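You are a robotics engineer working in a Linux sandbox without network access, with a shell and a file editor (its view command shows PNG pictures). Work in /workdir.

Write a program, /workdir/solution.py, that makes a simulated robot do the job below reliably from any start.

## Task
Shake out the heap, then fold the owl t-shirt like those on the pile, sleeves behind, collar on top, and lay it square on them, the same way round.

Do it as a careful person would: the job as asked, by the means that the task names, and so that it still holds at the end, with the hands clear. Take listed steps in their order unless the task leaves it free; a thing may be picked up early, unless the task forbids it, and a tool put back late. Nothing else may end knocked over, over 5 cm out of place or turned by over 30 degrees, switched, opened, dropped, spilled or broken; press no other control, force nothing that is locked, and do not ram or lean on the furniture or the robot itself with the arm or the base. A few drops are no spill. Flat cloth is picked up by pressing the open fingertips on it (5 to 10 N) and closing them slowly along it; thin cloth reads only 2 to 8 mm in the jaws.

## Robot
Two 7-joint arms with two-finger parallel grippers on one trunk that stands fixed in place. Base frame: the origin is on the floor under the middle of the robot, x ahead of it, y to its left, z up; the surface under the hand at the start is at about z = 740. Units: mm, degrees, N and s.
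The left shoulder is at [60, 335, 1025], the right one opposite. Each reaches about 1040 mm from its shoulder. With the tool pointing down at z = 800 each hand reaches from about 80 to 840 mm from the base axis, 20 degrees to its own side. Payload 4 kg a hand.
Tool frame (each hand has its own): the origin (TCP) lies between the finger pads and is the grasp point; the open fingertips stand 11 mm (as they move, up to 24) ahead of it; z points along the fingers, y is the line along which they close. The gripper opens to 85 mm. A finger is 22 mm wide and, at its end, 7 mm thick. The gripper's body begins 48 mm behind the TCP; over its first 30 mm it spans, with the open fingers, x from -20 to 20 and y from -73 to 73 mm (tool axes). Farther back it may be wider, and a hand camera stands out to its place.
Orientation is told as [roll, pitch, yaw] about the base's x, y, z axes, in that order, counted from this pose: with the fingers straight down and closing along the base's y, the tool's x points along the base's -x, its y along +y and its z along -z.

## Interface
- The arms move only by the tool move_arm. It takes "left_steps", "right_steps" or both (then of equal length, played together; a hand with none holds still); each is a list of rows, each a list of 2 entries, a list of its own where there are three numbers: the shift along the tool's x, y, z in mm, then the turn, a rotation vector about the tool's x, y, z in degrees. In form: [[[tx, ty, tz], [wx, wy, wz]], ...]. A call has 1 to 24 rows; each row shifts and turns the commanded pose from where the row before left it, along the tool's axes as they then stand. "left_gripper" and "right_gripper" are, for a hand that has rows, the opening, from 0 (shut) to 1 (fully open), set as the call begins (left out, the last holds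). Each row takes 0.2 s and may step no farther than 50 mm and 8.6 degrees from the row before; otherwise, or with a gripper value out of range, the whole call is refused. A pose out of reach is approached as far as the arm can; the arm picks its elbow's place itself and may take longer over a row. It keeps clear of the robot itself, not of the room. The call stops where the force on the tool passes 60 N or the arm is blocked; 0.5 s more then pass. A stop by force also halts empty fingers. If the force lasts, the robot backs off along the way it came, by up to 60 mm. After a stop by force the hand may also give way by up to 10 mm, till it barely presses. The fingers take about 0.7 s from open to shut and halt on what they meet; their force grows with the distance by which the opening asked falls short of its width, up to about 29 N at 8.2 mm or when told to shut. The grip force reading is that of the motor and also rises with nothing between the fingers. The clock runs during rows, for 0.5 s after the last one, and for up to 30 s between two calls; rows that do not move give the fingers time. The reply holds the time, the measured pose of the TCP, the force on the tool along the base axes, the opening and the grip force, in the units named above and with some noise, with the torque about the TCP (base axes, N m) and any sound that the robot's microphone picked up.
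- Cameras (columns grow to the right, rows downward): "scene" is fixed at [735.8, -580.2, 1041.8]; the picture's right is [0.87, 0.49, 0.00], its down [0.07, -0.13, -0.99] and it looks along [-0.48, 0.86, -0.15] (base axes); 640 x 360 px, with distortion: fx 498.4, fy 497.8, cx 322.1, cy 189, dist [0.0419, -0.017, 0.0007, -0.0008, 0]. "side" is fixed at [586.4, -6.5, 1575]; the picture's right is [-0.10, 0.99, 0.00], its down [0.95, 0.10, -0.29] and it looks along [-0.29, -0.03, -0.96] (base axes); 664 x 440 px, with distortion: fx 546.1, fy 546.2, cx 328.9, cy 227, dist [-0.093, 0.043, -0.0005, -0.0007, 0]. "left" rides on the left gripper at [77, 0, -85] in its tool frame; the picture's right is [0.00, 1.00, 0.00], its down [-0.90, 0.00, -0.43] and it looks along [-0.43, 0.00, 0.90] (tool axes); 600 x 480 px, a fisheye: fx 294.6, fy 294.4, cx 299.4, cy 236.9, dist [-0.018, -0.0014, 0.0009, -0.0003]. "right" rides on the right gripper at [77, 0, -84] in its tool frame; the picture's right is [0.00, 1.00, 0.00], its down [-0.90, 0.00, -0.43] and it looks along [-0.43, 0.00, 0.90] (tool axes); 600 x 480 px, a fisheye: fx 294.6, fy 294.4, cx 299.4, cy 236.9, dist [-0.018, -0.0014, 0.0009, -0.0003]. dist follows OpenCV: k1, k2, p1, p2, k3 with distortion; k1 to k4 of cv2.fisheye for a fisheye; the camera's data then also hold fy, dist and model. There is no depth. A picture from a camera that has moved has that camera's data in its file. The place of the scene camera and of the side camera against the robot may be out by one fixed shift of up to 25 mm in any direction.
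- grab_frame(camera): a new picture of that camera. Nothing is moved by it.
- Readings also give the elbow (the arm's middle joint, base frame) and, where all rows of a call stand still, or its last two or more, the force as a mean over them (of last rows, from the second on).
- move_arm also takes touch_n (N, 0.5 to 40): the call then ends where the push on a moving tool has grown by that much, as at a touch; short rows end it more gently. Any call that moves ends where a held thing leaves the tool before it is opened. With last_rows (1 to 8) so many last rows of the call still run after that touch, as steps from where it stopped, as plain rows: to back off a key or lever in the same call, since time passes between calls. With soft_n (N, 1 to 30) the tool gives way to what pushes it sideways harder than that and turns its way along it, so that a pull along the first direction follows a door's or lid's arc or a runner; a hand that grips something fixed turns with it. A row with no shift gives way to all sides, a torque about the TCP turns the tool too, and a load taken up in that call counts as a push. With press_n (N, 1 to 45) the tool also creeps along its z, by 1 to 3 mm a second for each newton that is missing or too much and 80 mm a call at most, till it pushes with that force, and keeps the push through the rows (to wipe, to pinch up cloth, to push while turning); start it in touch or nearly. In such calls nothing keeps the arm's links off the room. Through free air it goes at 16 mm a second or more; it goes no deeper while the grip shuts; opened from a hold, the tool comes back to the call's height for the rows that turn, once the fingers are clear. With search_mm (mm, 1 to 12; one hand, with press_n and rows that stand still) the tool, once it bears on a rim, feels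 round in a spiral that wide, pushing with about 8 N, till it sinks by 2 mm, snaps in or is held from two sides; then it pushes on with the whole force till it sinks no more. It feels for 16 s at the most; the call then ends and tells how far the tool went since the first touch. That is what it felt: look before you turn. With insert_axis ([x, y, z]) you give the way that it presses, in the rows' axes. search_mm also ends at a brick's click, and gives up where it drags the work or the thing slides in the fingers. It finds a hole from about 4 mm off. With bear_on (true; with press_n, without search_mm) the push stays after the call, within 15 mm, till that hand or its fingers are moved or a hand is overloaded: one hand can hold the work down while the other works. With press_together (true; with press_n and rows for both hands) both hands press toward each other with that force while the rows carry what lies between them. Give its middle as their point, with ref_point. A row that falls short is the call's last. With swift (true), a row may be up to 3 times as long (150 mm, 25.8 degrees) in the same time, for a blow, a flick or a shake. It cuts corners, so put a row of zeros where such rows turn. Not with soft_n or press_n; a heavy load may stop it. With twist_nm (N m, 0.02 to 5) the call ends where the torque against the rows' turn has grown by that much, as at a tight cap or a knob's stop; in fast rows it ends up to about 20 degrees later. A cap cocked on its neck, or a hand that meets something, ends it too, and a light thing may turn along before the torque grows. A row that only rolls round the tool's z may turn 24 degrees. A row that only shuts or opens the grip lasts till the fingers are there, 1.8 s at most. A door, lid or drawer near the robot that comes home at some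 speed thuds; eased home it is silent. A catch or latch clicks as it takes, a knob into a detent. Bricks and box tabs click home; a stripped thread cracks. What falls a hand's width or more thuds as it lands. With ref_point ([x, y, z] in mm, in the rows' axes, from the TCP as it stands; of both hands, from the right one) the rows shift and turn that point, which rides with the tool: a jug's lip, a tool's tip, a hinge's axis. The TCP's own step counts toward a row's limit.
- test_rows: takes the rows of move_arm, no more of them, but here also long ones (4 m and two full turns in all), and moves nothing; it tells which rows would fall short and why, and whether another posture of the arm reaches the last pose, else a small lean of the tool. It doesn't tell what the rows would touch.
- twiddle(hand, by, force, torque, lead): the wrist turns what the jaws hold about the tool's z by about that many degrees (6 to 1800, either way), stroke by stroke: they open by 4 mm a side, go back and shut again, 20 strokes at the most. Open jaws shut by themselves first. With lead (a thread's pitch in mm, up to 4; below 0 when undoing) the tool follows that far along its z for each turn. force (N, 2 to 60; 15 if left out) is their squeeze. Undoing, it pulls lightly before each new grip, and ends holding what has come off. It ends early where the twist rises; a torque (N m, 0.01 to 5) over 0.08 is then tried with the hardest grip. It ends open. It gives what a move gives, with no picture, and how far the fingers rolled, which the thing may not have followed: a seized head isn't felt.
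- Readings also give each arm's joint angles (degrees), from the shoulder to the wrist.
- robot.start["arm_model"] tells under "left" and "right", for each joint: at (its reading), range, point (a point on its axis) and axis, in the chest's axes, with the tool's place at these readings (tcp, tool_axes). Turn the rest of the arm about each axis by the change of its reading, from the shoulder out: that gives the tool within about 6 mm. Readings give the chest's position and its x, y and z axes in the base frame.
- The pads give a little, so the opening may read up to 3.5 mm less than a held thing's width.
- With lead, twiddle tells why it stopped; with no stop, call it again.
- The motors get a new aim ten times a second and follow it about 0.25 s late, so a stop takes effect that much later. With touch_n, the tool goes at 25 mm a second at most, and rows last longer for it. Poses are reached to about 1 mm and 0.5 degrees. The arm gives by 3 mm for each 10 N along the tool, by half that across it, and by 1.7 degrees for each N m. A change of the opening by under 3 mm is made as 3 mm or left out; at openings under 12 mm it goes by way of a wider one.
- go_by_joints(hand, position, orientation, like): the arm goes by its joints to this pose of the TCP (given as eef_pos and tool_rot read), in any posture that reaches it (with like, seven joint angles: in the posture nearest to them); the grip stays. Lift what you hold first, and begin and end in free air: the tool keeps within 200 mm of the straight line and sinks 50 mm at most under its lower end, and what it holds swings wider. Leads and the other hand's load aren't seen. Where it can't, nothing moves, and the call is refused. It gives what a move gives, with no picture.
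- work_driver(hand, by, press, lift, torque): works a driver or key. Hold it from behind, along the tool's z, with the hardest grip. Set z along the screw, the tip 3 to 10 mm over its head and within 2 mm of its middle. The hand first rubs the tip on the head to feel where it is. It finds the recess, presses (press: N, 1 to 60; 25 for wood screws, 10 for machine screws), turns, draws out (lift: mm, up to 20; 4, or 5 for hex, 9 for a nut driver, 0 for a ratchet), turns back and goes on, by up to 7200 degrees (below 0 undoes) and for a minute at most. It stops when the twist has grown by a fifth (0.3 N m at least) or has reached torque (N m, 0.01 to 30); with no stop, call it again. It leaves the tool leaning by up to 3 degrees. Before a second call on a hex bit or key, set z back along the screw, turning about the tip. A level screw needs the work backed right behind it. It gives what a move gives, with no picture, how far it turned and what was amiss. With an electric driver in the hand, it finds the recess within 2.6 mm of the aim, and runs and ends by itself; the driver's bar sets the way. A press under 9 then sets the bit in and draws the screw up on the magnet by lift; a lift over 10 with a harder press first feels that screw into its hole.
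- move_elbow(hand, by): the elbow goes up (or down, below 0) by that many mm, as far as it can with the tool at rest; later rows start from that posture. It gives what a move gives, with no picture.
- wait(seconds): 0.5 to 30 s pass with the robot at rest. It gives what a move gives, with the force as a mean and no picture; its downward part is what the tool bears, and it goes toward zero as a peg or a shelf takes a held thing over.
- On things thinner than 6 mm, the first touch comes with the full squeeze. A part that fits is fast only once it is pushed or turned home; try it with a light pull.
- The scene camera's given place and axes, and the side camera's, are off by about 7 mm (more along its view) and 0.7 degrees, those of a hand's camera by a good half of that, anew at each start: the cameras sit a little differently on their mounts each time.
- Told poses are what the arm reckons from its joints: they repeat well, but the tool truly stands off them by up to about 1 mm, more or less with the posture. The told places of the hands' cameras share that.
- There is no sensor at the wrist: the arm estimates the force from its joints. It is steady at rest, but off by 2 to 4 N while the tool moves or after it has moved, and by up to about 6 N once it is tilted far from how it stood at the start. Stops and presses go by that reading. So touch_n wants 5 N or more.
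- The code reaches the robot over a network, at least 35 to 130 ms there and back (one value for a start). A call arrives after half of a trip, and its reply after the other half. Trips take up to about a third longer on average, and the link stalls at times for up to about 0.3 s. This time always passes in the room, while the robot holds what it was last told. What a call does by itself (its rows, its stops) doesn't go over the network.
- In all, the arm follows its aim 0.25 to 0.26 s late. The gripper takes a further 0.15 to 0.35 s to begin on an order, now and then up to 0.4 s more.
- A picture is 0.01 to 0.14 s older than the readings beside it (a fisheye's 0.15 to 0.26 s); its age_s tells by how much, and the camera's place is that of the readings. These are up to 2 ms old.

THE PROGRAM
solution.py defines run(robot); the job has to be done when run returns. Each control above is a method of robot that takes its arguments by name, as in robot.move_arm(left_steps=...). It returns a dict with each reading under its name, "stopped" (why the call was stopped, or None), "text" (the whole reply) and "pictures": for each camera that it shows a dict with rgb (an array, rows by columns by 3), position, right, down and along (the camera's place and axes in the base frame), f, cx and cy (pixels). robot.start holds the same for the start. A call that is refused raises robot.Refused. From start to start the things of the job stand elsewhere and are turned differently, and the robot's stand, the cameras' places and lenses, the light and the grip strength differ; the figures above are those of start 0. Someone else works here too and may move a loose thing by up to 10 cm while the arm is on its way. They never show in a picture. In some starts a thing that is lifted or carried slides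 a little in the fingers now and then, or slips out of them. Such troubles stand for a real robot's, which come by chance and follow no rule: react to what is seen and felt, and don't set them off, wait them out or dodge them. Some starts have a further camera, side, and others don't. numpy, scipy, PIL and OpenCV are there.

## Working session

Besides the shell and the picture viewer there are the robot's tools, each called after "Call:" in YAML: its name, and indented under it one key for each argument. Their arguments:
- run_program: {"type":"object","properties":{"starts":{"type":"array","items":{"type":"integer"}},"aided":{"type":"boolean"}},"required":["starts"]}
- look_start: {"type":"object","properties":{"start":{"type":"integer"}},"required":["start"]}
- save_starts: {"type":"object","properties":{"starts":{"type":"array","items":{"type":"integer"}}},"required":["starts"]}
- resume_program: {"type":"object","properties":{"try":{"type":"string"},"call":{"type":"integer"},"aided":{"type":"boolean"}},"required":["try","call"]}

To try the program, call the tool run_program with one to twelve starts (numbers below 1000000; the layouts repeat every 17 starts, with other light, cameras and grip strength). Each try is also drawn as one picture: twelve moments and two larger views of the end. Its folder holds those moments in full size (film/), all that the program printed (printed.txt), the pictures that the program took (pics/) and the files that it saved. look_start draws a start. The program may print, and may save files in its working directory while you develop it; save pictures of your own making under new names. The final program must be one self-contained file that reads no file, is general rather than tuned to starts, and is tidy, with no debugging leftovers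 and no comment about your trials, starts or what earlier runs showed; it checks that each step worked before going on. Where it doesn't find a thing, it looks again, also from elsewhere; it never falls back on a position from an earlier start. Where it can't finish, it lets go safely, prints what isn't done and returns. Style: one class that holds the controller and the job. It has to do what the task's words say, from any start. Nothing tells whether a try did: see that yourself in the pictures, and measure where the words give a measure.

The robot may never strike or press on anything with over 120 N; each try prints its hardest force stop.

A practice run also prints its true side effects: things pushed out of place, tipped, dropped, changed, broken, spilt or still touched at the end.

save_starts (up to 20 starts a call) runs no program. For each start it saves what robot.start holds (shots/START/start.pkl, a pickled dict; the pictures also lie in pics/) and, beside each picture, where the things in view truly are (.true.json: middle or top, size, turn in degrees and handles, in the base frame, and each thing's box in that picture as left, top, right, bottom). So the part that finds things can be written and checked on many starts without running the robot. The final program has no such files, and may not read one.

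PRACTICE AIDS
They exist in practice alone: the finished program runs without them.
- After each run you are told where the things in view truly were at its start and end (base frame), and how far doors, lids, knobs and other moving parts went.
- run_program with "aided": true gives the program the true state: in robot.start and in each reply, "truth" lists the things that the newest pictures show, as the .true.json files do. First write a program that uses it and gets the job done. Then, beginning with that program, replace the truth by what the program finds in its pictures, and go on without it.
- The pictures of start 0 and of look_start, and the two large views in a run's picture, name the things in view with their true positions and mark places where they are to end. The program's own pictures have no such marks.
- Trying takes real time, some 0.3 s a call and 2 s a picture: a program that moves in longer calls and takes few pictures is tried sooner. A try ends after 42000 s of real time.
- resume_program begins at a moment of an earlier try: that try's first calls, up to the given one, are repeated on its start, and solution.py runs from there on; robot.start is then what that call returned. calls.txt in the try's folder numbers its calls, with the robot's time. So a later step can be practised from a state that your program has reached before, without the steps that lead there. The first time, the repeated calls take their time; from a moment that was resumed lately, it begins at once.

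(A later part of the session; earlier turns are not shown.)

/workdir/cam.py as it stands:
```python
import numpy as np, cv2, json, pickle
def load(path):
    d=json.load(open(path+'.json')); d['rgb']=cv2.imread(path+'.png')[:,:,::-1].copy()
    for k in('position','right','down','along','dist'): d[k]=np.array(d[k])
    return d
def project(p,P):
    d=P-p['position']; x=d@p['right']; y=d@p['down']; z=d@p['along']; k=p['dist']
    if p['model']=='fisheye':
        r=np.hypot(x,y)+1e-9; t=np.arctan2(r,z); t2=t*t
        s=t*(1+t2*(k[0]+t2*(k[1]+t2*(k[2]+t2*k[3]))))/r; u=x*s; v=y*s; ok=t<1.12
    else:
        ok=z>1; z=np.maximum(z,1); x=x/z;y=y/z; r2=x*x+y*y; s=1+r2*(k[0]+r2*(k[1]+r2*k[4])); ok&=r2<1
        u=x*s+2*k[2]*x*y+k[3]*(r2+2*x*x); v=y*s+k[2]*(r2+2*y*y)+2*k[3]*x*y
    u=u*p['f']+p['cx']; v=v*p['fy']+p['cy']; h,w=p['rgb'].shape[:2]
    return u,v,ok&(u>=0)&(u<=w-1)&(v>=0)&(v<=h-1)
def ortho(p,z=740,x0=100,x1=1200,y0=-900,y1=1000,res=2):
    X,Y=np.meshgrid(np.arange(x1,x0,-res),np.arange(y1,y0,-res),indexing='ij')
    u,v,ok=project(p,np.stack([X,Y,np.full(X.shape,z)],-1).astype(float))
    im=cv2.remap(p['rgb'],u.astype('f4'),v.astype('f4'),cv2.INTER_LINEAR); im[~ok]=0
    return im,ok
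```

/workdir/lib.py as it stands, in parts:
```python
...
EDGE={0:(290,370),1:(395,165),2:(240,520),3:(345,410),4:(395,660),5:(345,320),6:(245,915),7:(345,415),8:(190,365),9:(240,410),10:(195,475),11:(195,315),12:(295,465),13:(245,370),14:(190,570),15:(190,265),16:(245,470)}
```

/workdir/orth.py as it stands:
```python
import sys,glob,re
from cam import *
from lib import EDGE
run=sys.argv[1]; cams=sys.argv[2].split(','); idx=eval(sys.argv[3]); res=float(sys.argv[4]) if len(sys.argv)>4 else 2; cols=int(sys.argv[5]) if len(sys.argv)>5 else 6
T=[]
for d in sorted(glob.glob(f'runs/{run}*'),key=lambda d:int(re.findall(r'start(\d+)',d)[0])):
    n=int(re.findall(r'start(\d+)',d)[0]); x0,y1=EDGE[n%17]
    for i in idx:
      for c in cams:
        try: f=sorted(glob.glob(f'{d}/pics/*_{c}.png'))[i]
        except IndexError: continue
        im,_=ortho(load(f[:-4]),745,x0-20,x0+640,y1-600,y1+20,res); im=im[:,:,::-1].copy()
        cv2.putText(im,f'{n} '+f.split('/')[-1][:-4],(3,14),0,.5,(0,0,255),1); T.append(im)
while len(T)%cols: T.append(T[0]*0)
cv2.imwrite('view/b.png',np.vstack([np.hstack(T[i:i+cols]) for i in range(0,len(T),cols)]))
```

Call:
run_program:
  starts: [0,12,16,9,2,10,7,13,8,11,5,14]
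  aided: true

```text
start 0: the program ran to its end; ended at 53 s after 24 calls; force stops 0; side effects: none; picture: runs/005_start0/film.png
truly, at the start (base frame, mm): owl t-shirt middle [508.0, -49.0, 772.0], its own corners (two of the hem, then the upper outer ends) [[584.0, -27.0, 741.0], [515.0, -51.0, 741.0], [438.0, 37.0, 741.0], [578.0, -112.0, 741.0]], the middle of its top edge [421.0, -45.0, 745.0], 21% lying open; folded t-shirt middle [520.0, -324.0, 777.0], turned -79.0 degrees; folded t-shirt middle [530.0, -312.0, 756.0], turned -81.0 degrees; pressing mat middle [524.0, -319.0, 743.0], turned -80.0 degrees
truly, at the end (base frame, mm): owl t-shirt middle [550.0, 78.0, 745.0], its own corners (two of the hem, then the upper outer ends) [[337.0, -81.0, 742.0], [335.0, 206.0, 746.0], [661.0, 243.0, 741.0], [637.0, -117.0, 748.0]], the middle of its top edge [746.0, 84.0, 742.0], 93% lying open; folded t-shirt middle [520.0, -324.0, 777.0], turned -79.0 degrees

start 12: the program ran to its end; ended at 46 s after 26 calls; force stops 0; side effects: none; picture: runs/005_start12/film.png
truly, at the start (base frame, mm): owl t-shirt middle [577.0, 16.0, 772.0], its own corners (two of the hem, then the upper outer ends) [[656.0, 21.0, 741.0], [584.0, 12.0, 741.0], [527.0, 114.0, 741.0], [633.0, -61.0, 741.0]], the middle of its top edge [493.0, 37.0, 745.0], 21% lying open; folded t-shirt middle [506.0, -305.0, 777.0], turned -88.0 degrees; folded t-shirt middle [516.0, -300.0, 756.0], turned -91.0 degrees; pressing mat middle [511.0, -300.0, 743.0], turned -90.0 degrees
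truly, at the end (base frame, mm): owl t-shirt middle [557.0, 88.0, 746.0], its own corners (two of the hem, then the upper outer ends) [[337.0, -63.0, 744.0], [347.0, 223.0, 754.0], [643.0, 262.0, 741.0], [640.0, -105.0, 749.0]], the middle of its top edge [747.0, 89.0, 746.0], 87% lying open; folded t-shirt middle [506.0, -305.0, 777.0], turned -88.0 degrees

start 16: the program ran to its end; ended at 50 s after 26 calls; force stops 0; side effects: none; picture: runs/005_start16/film.png
truly, at the start (base frame, mm): owl t-shirt middle [530.0, 7.0, 772.0], its own corners (two of the hem, then the upper outer ends) [[609.0, 8.0, 741.0], [536.0, 3.0, 741.0], [485.0, 108.0, 741.0], [581.0, -73.0, 741.0]], the middle of its top edge [447.0, 33.0, 745.0], 21% lying open; folded t-shirt middle [471.0, -298.0, 777.0], turned -86.0 degrees; folded t-shirt middle [483.0, -291.0, 756.0], turned -89.0 degrees; pressing mat middle [476.0, -293.0, 743.0], turned -87.0 degrees
truly, at the end (base frame, mm): owl t-shirt middle [485.0, 73.0, 746.0], its own corners (two of the hem, then the upper outer ends) [[284.0, -25.0, 742.0], [284.0, 205.0, 742.0], [580.0, 215.0, 741.0], [541.0, -69.0, 741.0]], the middle of its top edge [677.0, 63.0, 742.0], 85% lying open; folded t-shirt middle [471.0, -298.0, 777.0], turned -86.0 degrees

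start 9: the program ran to its end; ended at 50 s after 26 calls; force stops 0; side effects: none; picture: runs/005_start9/film.png
truly, at the start (base frame, mm): owl t-shirt middle [494.0, -12.0, 772.0], its own corners (two of the hem, then the upper outer ends) [[572.0, 4.0, 741.0], [501.0, -14.0, 741.0], [431.0, 79.0, 741.0], [560.0, -80.0, 741.0]], the middle of its top edge [408.0, -1.0, 745.0], 21% lying open; folded t-shirt middle [408.0, -265.0, 777.0], turned -96.0 degrees; folded t-shirt middle [418.0, -268.0, 756.0], turned -99.0 degrees; pressing mat middle [413.0, -261.0, 743.0], turned -97.0 degrees
truly, at the end (base frame, mm): owl t-shirt middle [519.0, 97.0, 745.0], its own corners (two of the hem, then the upper outer ends) [[290.0, -23.0, 742.0], [312.0, 262.0, 751.0], [624.0, 286.0, 741.0], [580.0, -61.0, 741.0]], the middle of its top edge [719.0, 80.0, 742.0], 91% lying open

start 2: the program ran to its end; ended at 54 s after 26 calls; force stops 0; side effects: none; picture: runs/005_start2/film.png
truly, at the start (base frame, mm): owl t-shirt middle [509.0, 179.0, 772.0], its own corners (two of the hem, then the upper outer ends) [[587.0, 196.0, 741.0], [517.0, 176.0, 741.0], [445.0, 268.0, 741.0], [576.0, 111.0, 741.0]], the middle of its top edge [423.0, 188.0, 745.0], 21% lying open; folded t-shirt middle [468.0, -236.0, 777.0], turned -115.0 degrees; folded t-shirt middle [477.0, -232.0, 756.0], turned -118.0 degrees; pressing mat middle [475.0, -234.0, 743.0], turned -116.0 degrees
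truly, at the end (base frame, mm): owl t-shirt middle [520.0, 187.0, 746.0], its own corners (two of the hem, then the upper outer ends) [[310.0, 18.0, 744.0], [338.0, 290.0, 741.0], [600.0, 341.0, 741.0], [631.0, -7.0, 741.0]], the middle of its top edge [702.0, 207.0, 742.0], 87% lying open; folded t-shirt middle [468.0, -236.0, 777.0], turned -115.0 degrees

start 10: the program ran to its end; ended at 48 s after 27 calls; force stops 2, the hardest at 78 N; side effects: none; picture: runs/005_start10/film.png
truly, at the start (base frame, mm): owl t-shirt middle [508.0, 107.0, 772.0], its own corners (two of the hem, then the upper outer ends) [[586.0, 121.0, 741.0], [515.0, 104.0, 741.0], [447.0, 198.0, 741.0], [572.0, 37.0, 741.0]], the middle of its top edge [422.0, 118.0, 745.0], 20% lying open; folded t-shirt middle [382.0, -241.0, 777.0], turned -87.0 degrees; folded t-shirt middle [393.0, -235.0, 756.0], turned -90.0 degrees; pressing mat middle [387.0, -236.0, 743.0], turned -88.0 degrees
truly, at the end (base frame, mm): owl t-shirt middle [492.0, 339.0, 757.0], its own corners (two of the hem, then the upper outer ends) [[405.0, 438.0, 742.0], [416.0, 380.0, 797.0], [696.0, 362.0, 748.0], [399.0, 291.0, 741.0]], the middle of its top edge [487.0, 292.0, 742.0], 27% lying open; folded t-shirt middle [382.0, -241.0, 777.0], turned -87.0 degrees

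start 7: the program ran to its end; ended at 52 s after 24 calls; force stops 0; side effects: none; picture: runs/005_start7/film.png
truly, at the start (base frame, mm): owl t-shirt middle [523.0, 38.0, 772.0], its own corners (two of the hem, then the upper outer ends) [[598.0, 10.0, 741.0], [528.0, 32.0, 741.0], [518.0, 148.0, 741.0], [542.0, -55.0, 741.0]], the middle of its top edge [456.0, 93.0, 745.0], 20% lying open; folded t-shirt middle [547.0, -360.0, 777.0], turned -67.0 degrees; folded t-shirt middle [555.0, -353.0, 756.0], turned -70.0 degrees; pressing mat middle [550.0, -354.0, 743.0], turned -68.0 degrees
truly, at the end (base frame, mm): owl t-shirt middle [592.0, 10.0, 745.0], its own corners (two of the hem, then the upper outer ends) [[394.0, -102.0, 741.0], [392.0, 173.0, 742.0], [700.0, 191.0, 741.0], [668.0, -194.0, 741.0]], the middle of its top edge [787.0, -2.0, 742.0], 91% lying open; folded t-shirt middle [547.0, -360.0, 777.0], turned -67.0 degrees

start 13: the program ran to its end; ended at 55 s after 26 calls; force stops 0; side effects: none; picture: runs/005_start13/film.png
truly, at the start (base frame, mm): owl t-shirt middle [518.0, -98.0, 772.0], its own corners (two of the hem, then the upper outer ends) [[596.0, -83.0, 741.0], [525.0, -100.0, 741.0], [456.0, -6.0, 741.0], [583.0, -167.0, 741.0]], the middle of its top edge [432.0, -86.0, 745.0], 21% lying open; folded t-shirt middle [506.0, -343.0, 777.0], turned -108.0 degrees; folded t-shirt middle [515.0, -341.0, 756.0], turned -110.0 degrees; pressing mat middle [512.0, -340.0, 743.0], turned -109.0 degrees
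truly, at the end (base frame, mm): owl t-shirt middle [490.0, 17.0, 746.0], its own corners (two of the hem, then the upper outer ends) [[300.0, -90.0, 742.0], [294.0, 186.0, 747.0], [635.0, 216.0, 747.0], [533.0, -115.0, 741.0]], the middle of its top edge [681.0, -15.0, 742.0], 86% lying open; folded t-shirt middle [506.0, -343.0, 777.0], turned -108.0 degrees

start 8: the program ran to its end; ended at 49 s after 26 calls; force stops 0; side effects: none; picture: runs/005_start8/film.png
truly, at the start (base frame, mm): owl t-shirt middle [444.0, -59.0, 772.0], its own corners (two of the hem, then the upper outer ends) [[523.0, -53.0, 741.0], [451.0, -63.0, 741.0], [393.0, 39.0, 741.0], [500.0, -135.0, 741.0]], the middle of its top edge [360.0, -38.0, 745.0], 21% lying open; folded t-shirt middle [404.0, -343.0, 777.0], turned -80.0 degrees; folded t-shirt middle [415.0, -331.0, 756.0], turned -82.0 degrees; pressing mat middle [408.0, -337.0, 743.0], turned -81.0 degrees
truly, at the end (base frame, mm): owl t-shirt middle [478.0, 20.0, 745.0], its own corners (two of the hem, then the upper outer ends) [[271.0, -78.0, 746.0], [270.0, 177.0, 747.0], [594.0, 178.0, 741.0], [569.0, -205.0, 743.0]], the middle of its top edge [677.0, 7.0, 742.0], 92% lying open; folded t-shirt middle [404.0, -343.0, 777.0], turned -80.0 degrees

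start 11: the program ran to its end; ended at 50 s after 26 calls; force stops 0; side effects: none; picture: runs/005_start11/film.png
truly, at the start (base frame, mm): owl t-shirt middle [506.0, -124.0, 772.0], its own corners (two of the hem, then the upper outer ends) [[584.0, -112.0, 741.0], [513.0, -127.0, 741.0], [447.0, -31.0, 741.0], [568.0, -196.0, 741.0]], the middle of its top edge [420.0, -110.0, 745.0], 21% lying open; folded t-shirt middle [458.0, -437.0, 777.0], turned -94.0 degrees; folded t-shirt middle [468.0, -438.0, 756.0], turned -97.0 degrees; pressing mat middle [464.0, -433.0, 743.0], turned -95.0 degrees; scalloped mount middle [574.0, -715.0, 799.0], turned -90.0 degrees; tree layer middle [526.0, -715.0, 799.0], turned -90.0 degrees; grass layer middle [625.0, -715.0, 799.0], turned -90.0 degrees; battery light bar middle [479.0, -715.0, 757.0], turned -90.0 degrees
truly, at the end (base frame, mm): owl t-shirt middle [468.0, 1.0, 745.0], its own corners (two of the hem, then the upper outer ends) [[249.0, -157.0, 744.0], [256.0, 138.0, 744.0], [552.0, 197.0, 741.0], [550.0, -189.0, 743.0]], the middle of its top edge [665.0, 6.0, 742.0], 94% lying open

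start 5: the program ran to its end; ended at 51 s after 25 calls; force stops 0; side effects: none; picture: runs/005_start5/film.png
truly, at the start (base frame, mm): owl t-shirt middle [550.0, -50.0, 772.0], its own corners (two of the hem, then the upper outer ends) [[629.0, -49.0, 741.0], [556.0, -54.0, 741.0], [504.0, 51.0, 741.0], [602.0, -129.0, 741.0]], the middle of its top edge [467.0, -24.0, 745.0], 21% lying open; folded t-shirt middle [561.0, -474.0, 777.0], turned -71.0 degrees; folded t-shirt middle [570.0, -464.0, 756.0], turned -74.0 degrees; pressing mat middle [565.0, -468.0, 743.0], turned -73.0 degrees
truly, at the end (base frame, mm): owl t-shirt middle [599.0, -1.0, 746.0], its own corners (two of the hem, then the upper outer ends) [[391.0, -135.0, 746.0], [391.0, 147.0, 746.0], [691.0, 187.0, 741.0], [702.0, -164.0, 741.0]], the middle of its top edge [788.0, -7.0, 742.0], 86% lying open

start 14: the program ran to its end; ended at 49 s after 26 calls; force stops 0; side effects: none; picture: runs/005_start14/film.png
truly, at the start (base frame, mm): owl t-shirt middle [449.0, 189.0, 772.0], its own corners (two of the hem, then the upper outer ends) [[526.0, 170.0, 741.0], [454.0, 184.0, 741.0], [430.0, 298.0, 741.0], [479.0, 99.0, 741.0]], the middle of its top edge [375.0, 235.0, 745.0], 21% lying open; folded t-shirt middle [429.0, -120.0, 777.0], turned -87.0 degrees; folded t-shirt middle [440.0, -114.0, 756.0], turned -89.0 degrees; pressing mat middle [434.0, -115.0, 743.0], turned -88.0 degrees
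truly, at the end (base frame, mm): owl t-shirt middle [576.0, 283.0, 748.0], its own corners (two of the hem, then the upper outer ends) [[350.0, 139.0, 742.0], [355.0, 423.0, 751.0], [657.0, 438.0, 741.0], [657.0, 100.0, 746.0]], the middle of its top edge [734.0, 285.0, 742.0], 81% lying open; folded t-shirt middle [429.0, -120.0, 777.0], turned -87.0 degrees; folded t-shirt middle [440.0, -114.0, 756.0], turned -89.0 degrees; pressing mat middle [434.0, -115.0, 743.0], turned -88.0 degrees
```

```bash
cd /workdir; python3 orth.py 005 right [1,-1]; grep '!' runs/005*/printed.txt | cut -c1-300;  grep -A1 'variant\|shut' runs/005*/printed.txt | grep -v '^--' | cut -c10-200 | grep -v 'down\|lift'
```

```text
runs/005_start10/printed.txt:     ! left hand out of reach, approached as far as the arm can: row 13 (row 13: the arm would meet the other arm; short by 11.0 mm and 2.0 degrees) [-45.0, 25.5, -34.1, 117.2, 4.5, 40.1, 71.9] [51.8, 52.4, -16.2, 61.0, 14.6, 45.3, 21.1]
runs/005_start10/printed.txt:     ! right hand out of reach, approached as far as the arm can: row 13 (row 13: the arm would meet the other arm; short by 23.0 mm and 4.0 degrees) [-45.0, 25.5, -34.1, 117.2, 4.5, 40.1, 71.9] [51.8, 52.4, -16.2, 61.0, 14.6, 45.3, 21.1]
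runs/005_start10/printed.txt:     ! stops so far: 1, the hardest at 72 N [-45.0, 25.5, -34.1, 117.2, 4.5, 40.1, 71.9] [51.8, 52.4, -16.2, 61.0, 14.6, 45.3, 21.1]
runs/005_start10/printed.txt:     ! stopped in row 13 (left hand): the force on the tool passed its limit at 72 N (the readings are from after the stop) (hand on the other arm); the commanded pose is now the measured one [-45.0, 25.5, -34.1, 117.2, 4.5, 40.1, 71.9] [51.8, 52.4, -16.2, 61.0, 14.6, 45
runs/005_start10/printed.txt:     ! stops so far: 1, the hardest at 72 N [-41.6, 24.2, -32.0, 117.7, 7.1, 39.7, 67.9] [53.2, 53.1, -15.3, 57.9, 15.0, 49.6, 20.6]
runs/005_start10/printed.txt:     ! left hand out of reach, approached as far as the arm can: row 3 (row 3: the arm would meet the other arm; short by 7.0 mm and 4.0 degrees) [-51.0, 28.7, -36.4, 117.1, 4.8, 39.0, 80.7] [51.4, 56.2, -18.8, 58.3, 15.6, 42.3, 28.2]
runs/005_start10/printed.txt:     ! right hand out of reach, approached as far as the arm can: row 3 (row 3: the arm would meet the other arm; short by 20.0 mm and 3.0 degrees) [-51.0, 28.7, -36.4, 117.1, 4.8, 39.0, 80.7] [51.4, 56.2, -18.8, 58.3, 15.6, 42.3, 28.2]
runs/005_start10/printed.txt:     ! stops so far: 2, the hardest at 78 N [-51.0, 28.7, -36.4, 117.1, 4.8, 39.0, 80.7] [51.4, 56.2, -18.8, 58.3, 15.6, 42.3, 28.2]
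runs/005_start10/printed.txt:     ! stopped in row 4 (left hand): the force on the tool passed its limit at 78 N (the readings are from after the stop) (hand on the other arm); the commanded pose is now the measured one [-51.0, 28.7, -36.4, 117.1, 4.8, 39.0, 80.7] [51.4, 56.2, -18.8, 58.3, 15.6, 42.
runs/005_start10/printed.txt:     ! stops so far: 2, the hardest at 78 N [-46.8, 27.4, -34.4, 117.2, 8.4, 39.1, 74.8] [52.6, 56.4, -17.7, 54.9, 16.3, 46.5, 28.0]
runs/005_start10/printed.txt:     ! right hand out of reach, approached as far as the arm can: row 18 (row 18: joint 7 at its end (1 is at the shoulder); short by 8.0 mm and 3.0 degrees) [12.6, 23.6, -1.1, 80.1, 3.6, 60.3, -58.7] [32.0, 54.3, -40.4, 28.2, 41.4, 68.7, 168.1]
runs/005_start10/printed.txt:     ! stops so far: 3, the hardest at 78 N [12.6, 23.6, -1.1, 80.1, 3.6, 60.3, -58.7] [32.0, 54.3, -40.4, 28.2, 41.4, 68.7, 168.1]
runs/005_start10/printed.txt:     ! stopped in row 18 (left hand): the arm was blocked (hand on the other arm); the commanded pose is now the measured one [12.6, 23.6, -1.1, 80.1, 3.6, 60.3, -58.7] [32.0, 54.3, -40.4, 28.2, 41.4, 68.7, 168.1]
runs/005_start10/printed.txt:     ! stops so far: 3, the hardest at 78 N [12.2, 23.8, -1.4, 79.7, 3.2, 61.4, -58.0] [31.7, 54.4, -39.7, 29.6, 42.3, 66.9, 167.9]
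runs/005_start10/printed.txt:     ! stops so far: 3, the hardest at 78 N [-2.1, 9.9, -8.2, 89.4, 1.9, 69.9, -14.5] [39.2, 26.3, -5.1, 69.2, 10.7, 68.4, 17.1]
runs/005_start10/printed.txt:     ! stops so far: 3, the hardest at 78 N [-6.2, 4.6, -7.4, 81.3, 0.1, 84.2, 3.9] [46.5, 18.7, 5.4, 65.5, 6.7, 85.9, -36.2]
runs/005_start14/printed.txt:     ! left hand out of reach, approached as far as the arm can: row 13 (row 13: joint 4 at its end (1 is at the shoulder); short by 10.0 mm and 3.0 degrees) [1.5, 11.4, 13.0, 145.0, -18.7, -6.1, 29.7] [63.0, 44.4, 19.9, 73.8, -15.4, 64.3, -41.8]
runs/005_start14/printed.txt:     ! left hand out of reach, approached as far as the arm can: row 1 (row 1: joint 4 at its end (1 is at the shoulder); short by 0.0 mm and 8.0 degrees) [-2.4, 11.4, 8.6, 144.7, -25.8, -6.3, 36.9] [62.8, 44.4, 19.8, 73.9, -15.4, 64.1, -41.8]
runs/005_start2/printed.txt:     ! left hand out of reach, approached as far as the arm can: row 15 (row 15: joint 4 at its end (1 is at the shoulder); short by 5.0 mm and 7.0 degrees) [7.1, 24.1, -3.1, 145.1, 18.9, 1.5, -73.8] [41.3, 39.9, -17.4, 104.6, 18.3, 38.0, 65.6]
runs/005_start8/printed.txt:     ! left hand out of reach, approached as far as the arm can: row 17 (row 17: joint 4 at its end (1 is at the shoulder); short by 6.0 mm and 8.0 degrees) [31.8, 23.5, -2.1, 144.7, -5.1, 3.5, -28.6] [41.3, 30.0, -9.5, 126.4, 11.9, 24.2, -60.4]
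runs/005_start9/printed.txt:     ! left hand out of reach, approached as far as the arm can: row 17 (row 17: joint 4 at its end (1 is at the shoulder); short by 5.0 mm and 6.0 degrees) [12.7, 24.0, -1.6, 145.0, 0.8, 1.0, -15.1] [53.5, 35.8, 5.4, 110.7, -6.2, 33.7, -43.7]
start0/printed.txt:[shut] t=13.7 real=177 | l [436, 14, 768, 160, 0, 0] F[-0.3, -0.8, 1.0] w4.8 g5.8 | r [590, -124, 768, 180, 0, 0] F[-0.3, -0.4, 2.8] w2.4 g29.0
start0/printed.txt:variant 0 22 18 35 767 0 60 half 128.05199743163178 76.92704612329925 256.9270461232992
start0/printed.txt:[shut] t=38.5 real=553 | l [483, 213, 767, 77, 0, 0] F[-0.8, -0.5, 0.7] w4.4 g2.7 | r [428, -28, 767, 257, 0, 0] F[0.1, -0.4, 2.7] w5.3 g3.2
start10/printed.txt:[shut] t=11.9 real=98 | l [443, 174, 768, 154, 0, 0] F[-0.2, 0.5, 2.0] w4.1 g35.2 | r [582, 23, 769, 175, 0, 0] F[1.1, 0.8, 0.9] w0.0 g28.3
start10/printed.txt:variant 0 22 18 35 769 2 120 half 16.96150997149435 105.64224645720873 285.64224645720867
start10/printed.txt:[shut] t=30.9 real=333 | l [417, 394, 875, 119, 4, -7] F[1.3, 0.7, 1.3] w0.0 g27.0 | r [427, 310, 886, 269, 10, 19] F[0.2, 1.2, -0.9] w0.0 g26.2
start10/printed.txt-     ! stops so far: 1, the hardest at 72 N [-41.6, 24.2, -32.0, 117.7, 7.1, 39.7, 67.9] [53.2, 53.1, -15.3, 57.9, 15.0, 49.6, 20.6]
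start11/printed.txt:[shut] t=11.1 real=77 | l [442, -54, 768, 153, 0, 0] F[0.4, 2.0, 1.7] w4.3 g20.6 | r [579, -210, 769, 173, 0, 0] F[-0.2, 0.3, -0.3] w2.3 g21.0
start11/printed.txt:variant 45 8 8 45 766 2 60 half 146.72748539654418 212.91897304002993 302.91897304002987
start11/printed.txt:[shut] t=32.1 real=373 | l [462, 177, 767, 213, 0, 0] F[0.6, 0.0, 2.6] w2.3 g20.9 | r [401, -102, 767, 303, 0, 0] F[1.1, 0.2, 0.9] w2.0 g20.7
start12/printed.txt:[shut] t=9.8 real=58 | l [520, 91, 768, 148, 0, 0] F[-0.4, -0.3, 2.3] w4.0 g40.2 | r [643, -75, 769, 168, 0, 0] F[1.5, 0.2, 1.5] w2.0 g39.7
start12/printed.txt:variant 0 8 18 45 766 1 60 half 125.6820329516896 254.05460409907718 254.05460409907712
start12/printed.txt:[shut] t=28.3 real=352 | l [492, 247, 767, 254, 0, 0] F[1.7, 0.2, 4.1] w2.4 g39.7 | r [424, 13, 767, 254, 0, 0] F[3.0, -0.6, 3.0] w2.4 g39.7
start13/printed.txt:[shut] t=10.8 real=81 | l [452, -29, 769, 155, 0, 0] F[-0.1, 0.5, 3.6] w4.4 g30.3 | r [594, -181, 770, 175, 0, 0] F[-0.2, -0.5, 0.1] w2.1 g29.6
start13/printed.txt:variant 0 15 15 30 766 3 120 half 130.764395951578 86.43673193709381 266.43673193709384
start13/printed.txt:[shut] t=35.1 real=478 | l [460, 219, 767, 86, 0, 0] F[0.3, 0.6, 4.4] w3.9 g8.0 | r [444, -34, 769, 266, 0, 0] F[-0.6, -0.3, 2.1] w3.6 g30.7
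start14/printed.txt:[shut] t=15.5 real=187 | l [418, 279, 767, 130, 0, 0] F[-1.1, -0.6, 2.5] w5.6 g6.1 | r [484, 83, 768, 151, 0, 0] F[1.6, 1.3, 3.1] w2.5 g29.5
start14/printed.txt:variant 90 16 8 35 768 2 60 half 145.80676779764127 165.19601984372954 165.1960198437295
start14/printed.txt:[shut] t=35.1 real=503 | l [481, 443, 767, 165, 0, 0] F[-0.7, -1.1, 1.0] w2.8 g29.8 | r [409, 170, 768, 165, 0, 0] F[1.2, 0.3, -0.3] w2.5 g29.5
start16/printed.txt:[shut] t=12.7 real=101 | l [477, 86, 768, 145, 0, 0] F[-0.3, 0.3, 2.9] w3.6 g38.3 | r [589, -88, 769, 165, 0, 0] F[-1.5, 0.5, 0.4] w2.0 g37.7
start16/printed.txt:variant 90 16 22 35 767 2 60 half 115.1327436684316 172.3758074955482 172.37580749554817
start16/printed.txt:[shut] t=34.0 real=428 | l [476, 241, 767, 172, 0, 0] F[0.3, -0.6, 4.1] w2.0 g38.1 | r [446, 22, 768, 172, 0, 0] F[-0.2, 1.1, 3.9] w4.0 g38.2
start2/printed.txt:[shut] t=10.3 real=82 | l [442, 244, 768, 157, 0, 0] F[0.3, -0.3, 0.8] w4.4 g28.2 | r [588, 99, 769, 177, 0, 0] F[-0.3, -0.9, 0.6] w2.1 g27.7
start2/printed.txt:variant 45 18 18 35 767 1 0 half 124.7778008490198 207.37770277133174 297.3777027713317
start2/printed.txt:[shut] t=35.1 real=474 | l [487, 292, 768, 208, 0, 0] F[0.1, 0.8, 3.5] w3.6 g7.4 | r [414, 63, 767, 297, 0, 0] F[-1.2, -1.1, 1.9] w2.5 g27.6
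start5/printed.txt:[shut] t=9.1 real=79 | l [496, 28, 769, 145, 0, 0] F[-0.1, -2.3, 3.2] w3.6 g36.4 | r [612, -144, 768, 165, 0, 0] F[-0.3, 0.0, 4.8] w2.4 g36.1
start5/printed.txt:variant 0 8 18 35 768 2 0 half 126.04166023860934 77.81634341401261 257.81634341401264
start5/printed.txt:[shut] t=33.8 real=471 | l [546, 157, 769, 78, 0, 0] F[-3.1, -0.7, 1.0] w5.2 g3.8 | r [495, -82, 768, 258, 0, 0] F[4.4, -1.8, 2.3] w4.1 g35.7
start7/printed.txt:[shut] t=16.0 real=174 | l [503, 131, 769, 123, 0, 0] F[-1.8, 1.7, 3.6] w4.3 g8.4 | r [545, -72, 768, 144, 0, 0] F[-1.8, 0.3, 1.5] w2.0 g29.7
start7/printed.txt:variant 90 16 22 35 769 0 0 half 123.79638153109167 176.2277163906202 176.22771639062015
start7/printed.txt:[shut] t=38.8 real=516 | l [518, 192, 770, 176, 0, 0] F[0.2, 0.0, 2.7] w4.1 g7.3 | r [502, -47, 769, 176, 0, 0] F[0.0, 1.1, 0.6] w5.2 g6.7
start8/printed.txt:[shut] t=11.0 real=71 | l [386, 16, 769, 148, 0, 0] F[0.1, -1.3, 3.6] w3.2 g35.3 | r [510, -149, 768, 169, 0, 0] F[0.3, 1.2, 2.4] w2.0 g36.0
start8/printed.txt:variant 90 16 15 30 766 1 120 half 125.30308450299255 173.65980825409005 173.65980825409008
start8/printed.txt:[shut] t=34.2 real=479 | l [459, 212, 766, 174, 0, 0] F[-0.7, 0.3, 3.4] w3.2 g11.2 | r [433, -27, 768, 174, 0, 0] F[0.5, -0.5, 4.6] w4.1 g35.0
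start9/printed.txt:[shut] t=9.7 real=63 | l [427, 56, 767, 156, 0, 0] F[1.0, 1.4, 2.1] w4.3 g31.0 | r [571, -93, 768, 176, 0, 0] F[-0.9, 0.4, 2.1] w1.9 g31.1
start9/printed.txt:variant 90 16 8 45 766 3 60 half 131.54118124178285 171.1870983622556 171.1870983622556
start9/printed.txt:[shut] t=31.4 real=403 | l [482, 295, 766, 171, 0, 0] F[0.4, -0.4, 1.4] w3.2 g30.7 | r [443, 43, 767, 171, 0, 0] F[-0.6, 0.5, 2.2] w5.1 g30.6
```

View /workdir/view/b.png

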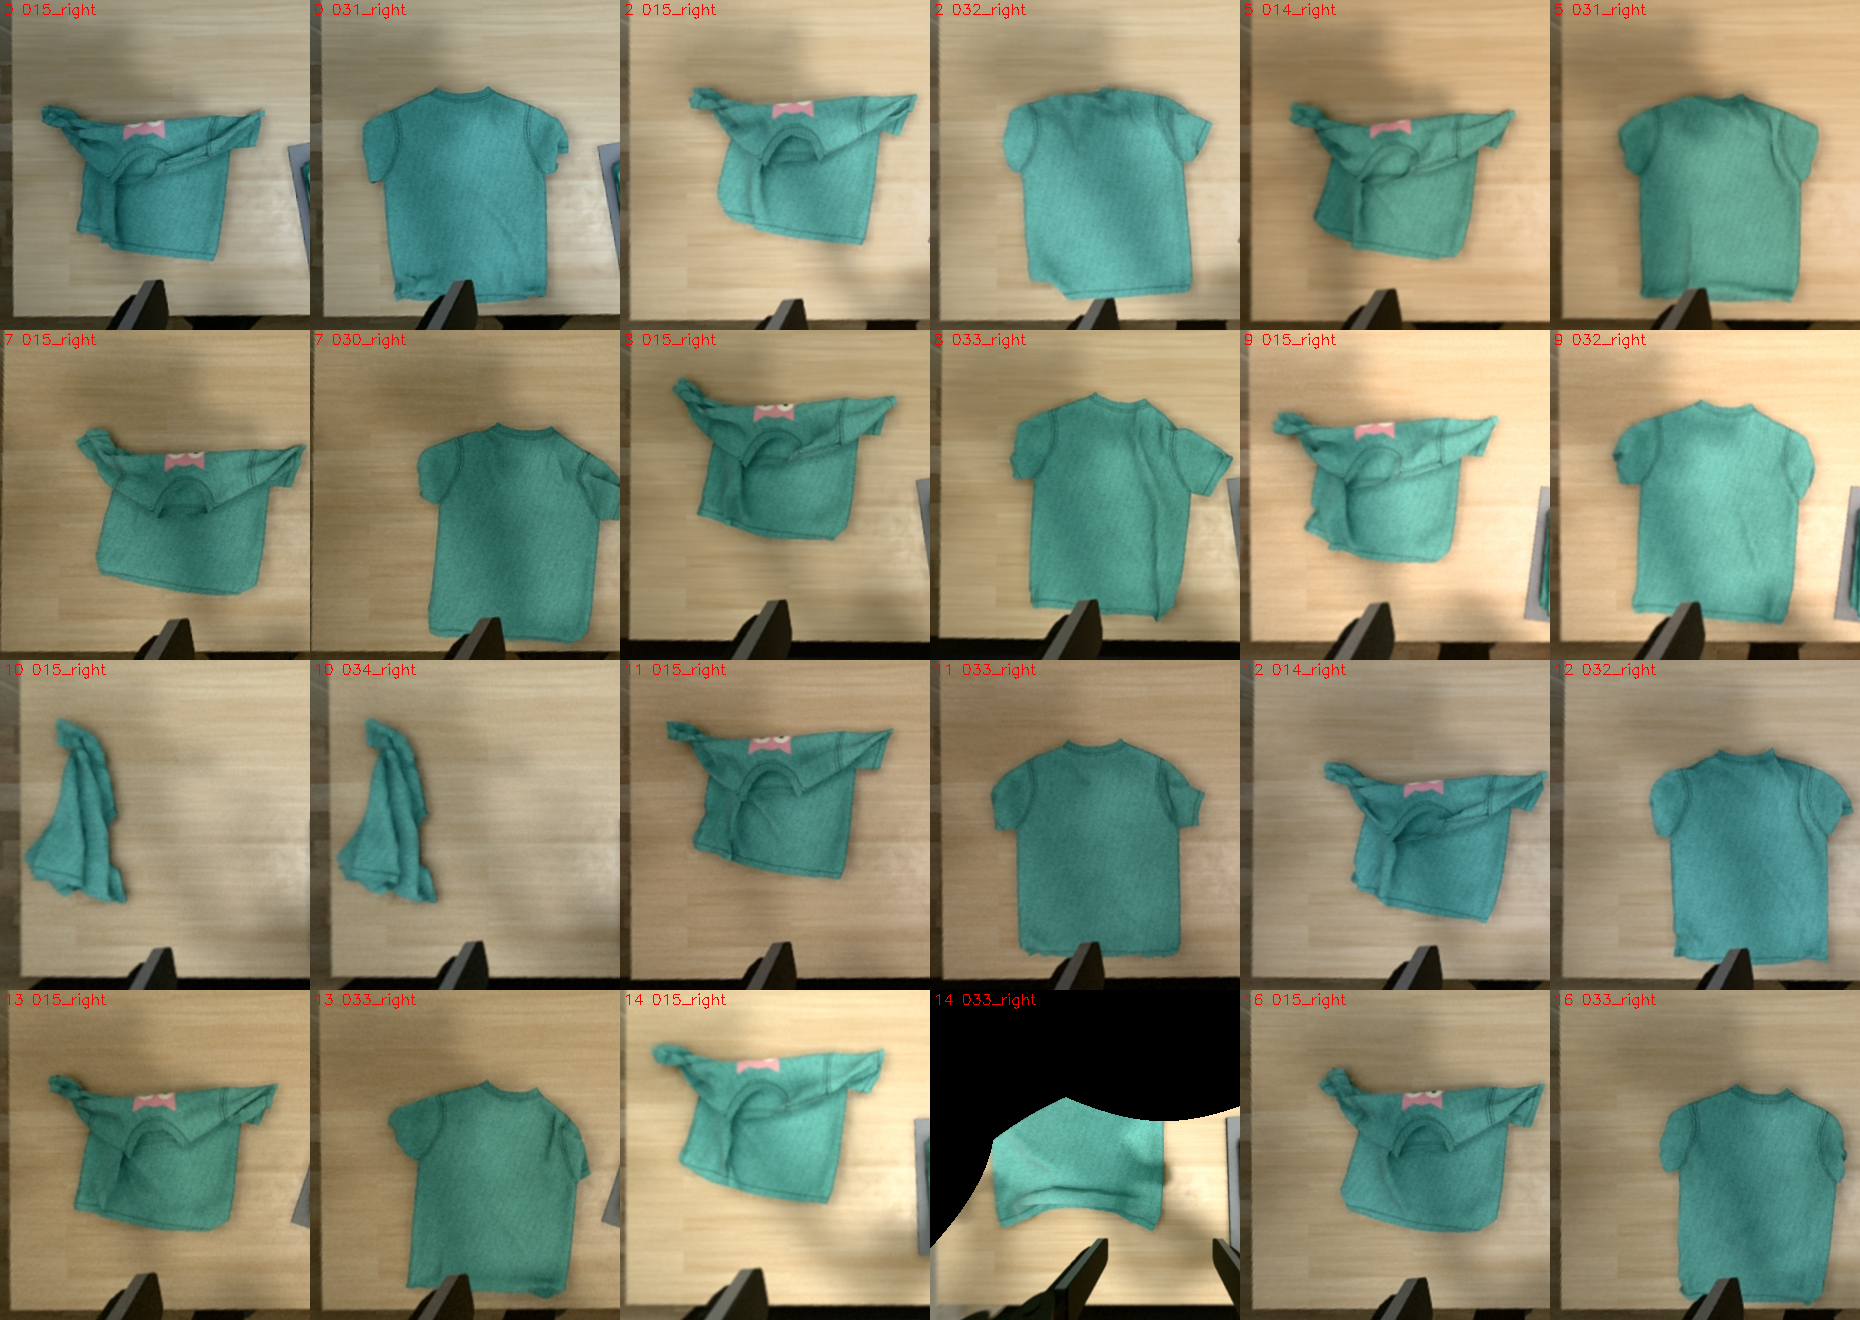

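```bash
cd /workdir && cat > m4.py <<'E'
from cam import *
import glob
from lib import EDGE
T=[]
for n in (11,8,7):
    x0,y1=EDGE[n]; yc={11:0,8:30,7:10}[n]
    for c in ('left','right'):
        f=sorted(glob.glob(f'runs/005_start{n}/pics/*_{c}.png'))[-1]
        im,_=ortho(load(f[:-4]),745,x0,x0+540,yc-280,yc+280,1); im=im[:,:,::-1].copy()
        for k in range(0,560,50): cv2.line(im,(k,0),(k,8),(0,0,255)); cv2.line(im,(0,k),(8,k),(0,0,255))
        T.append(im)
cv2.imwrite('view/a.png',np.vstack([np.hstack(T[0::2]),np.hstack(T[1::2])]))
E
python3 m4.py
```

```text
(no output)
```

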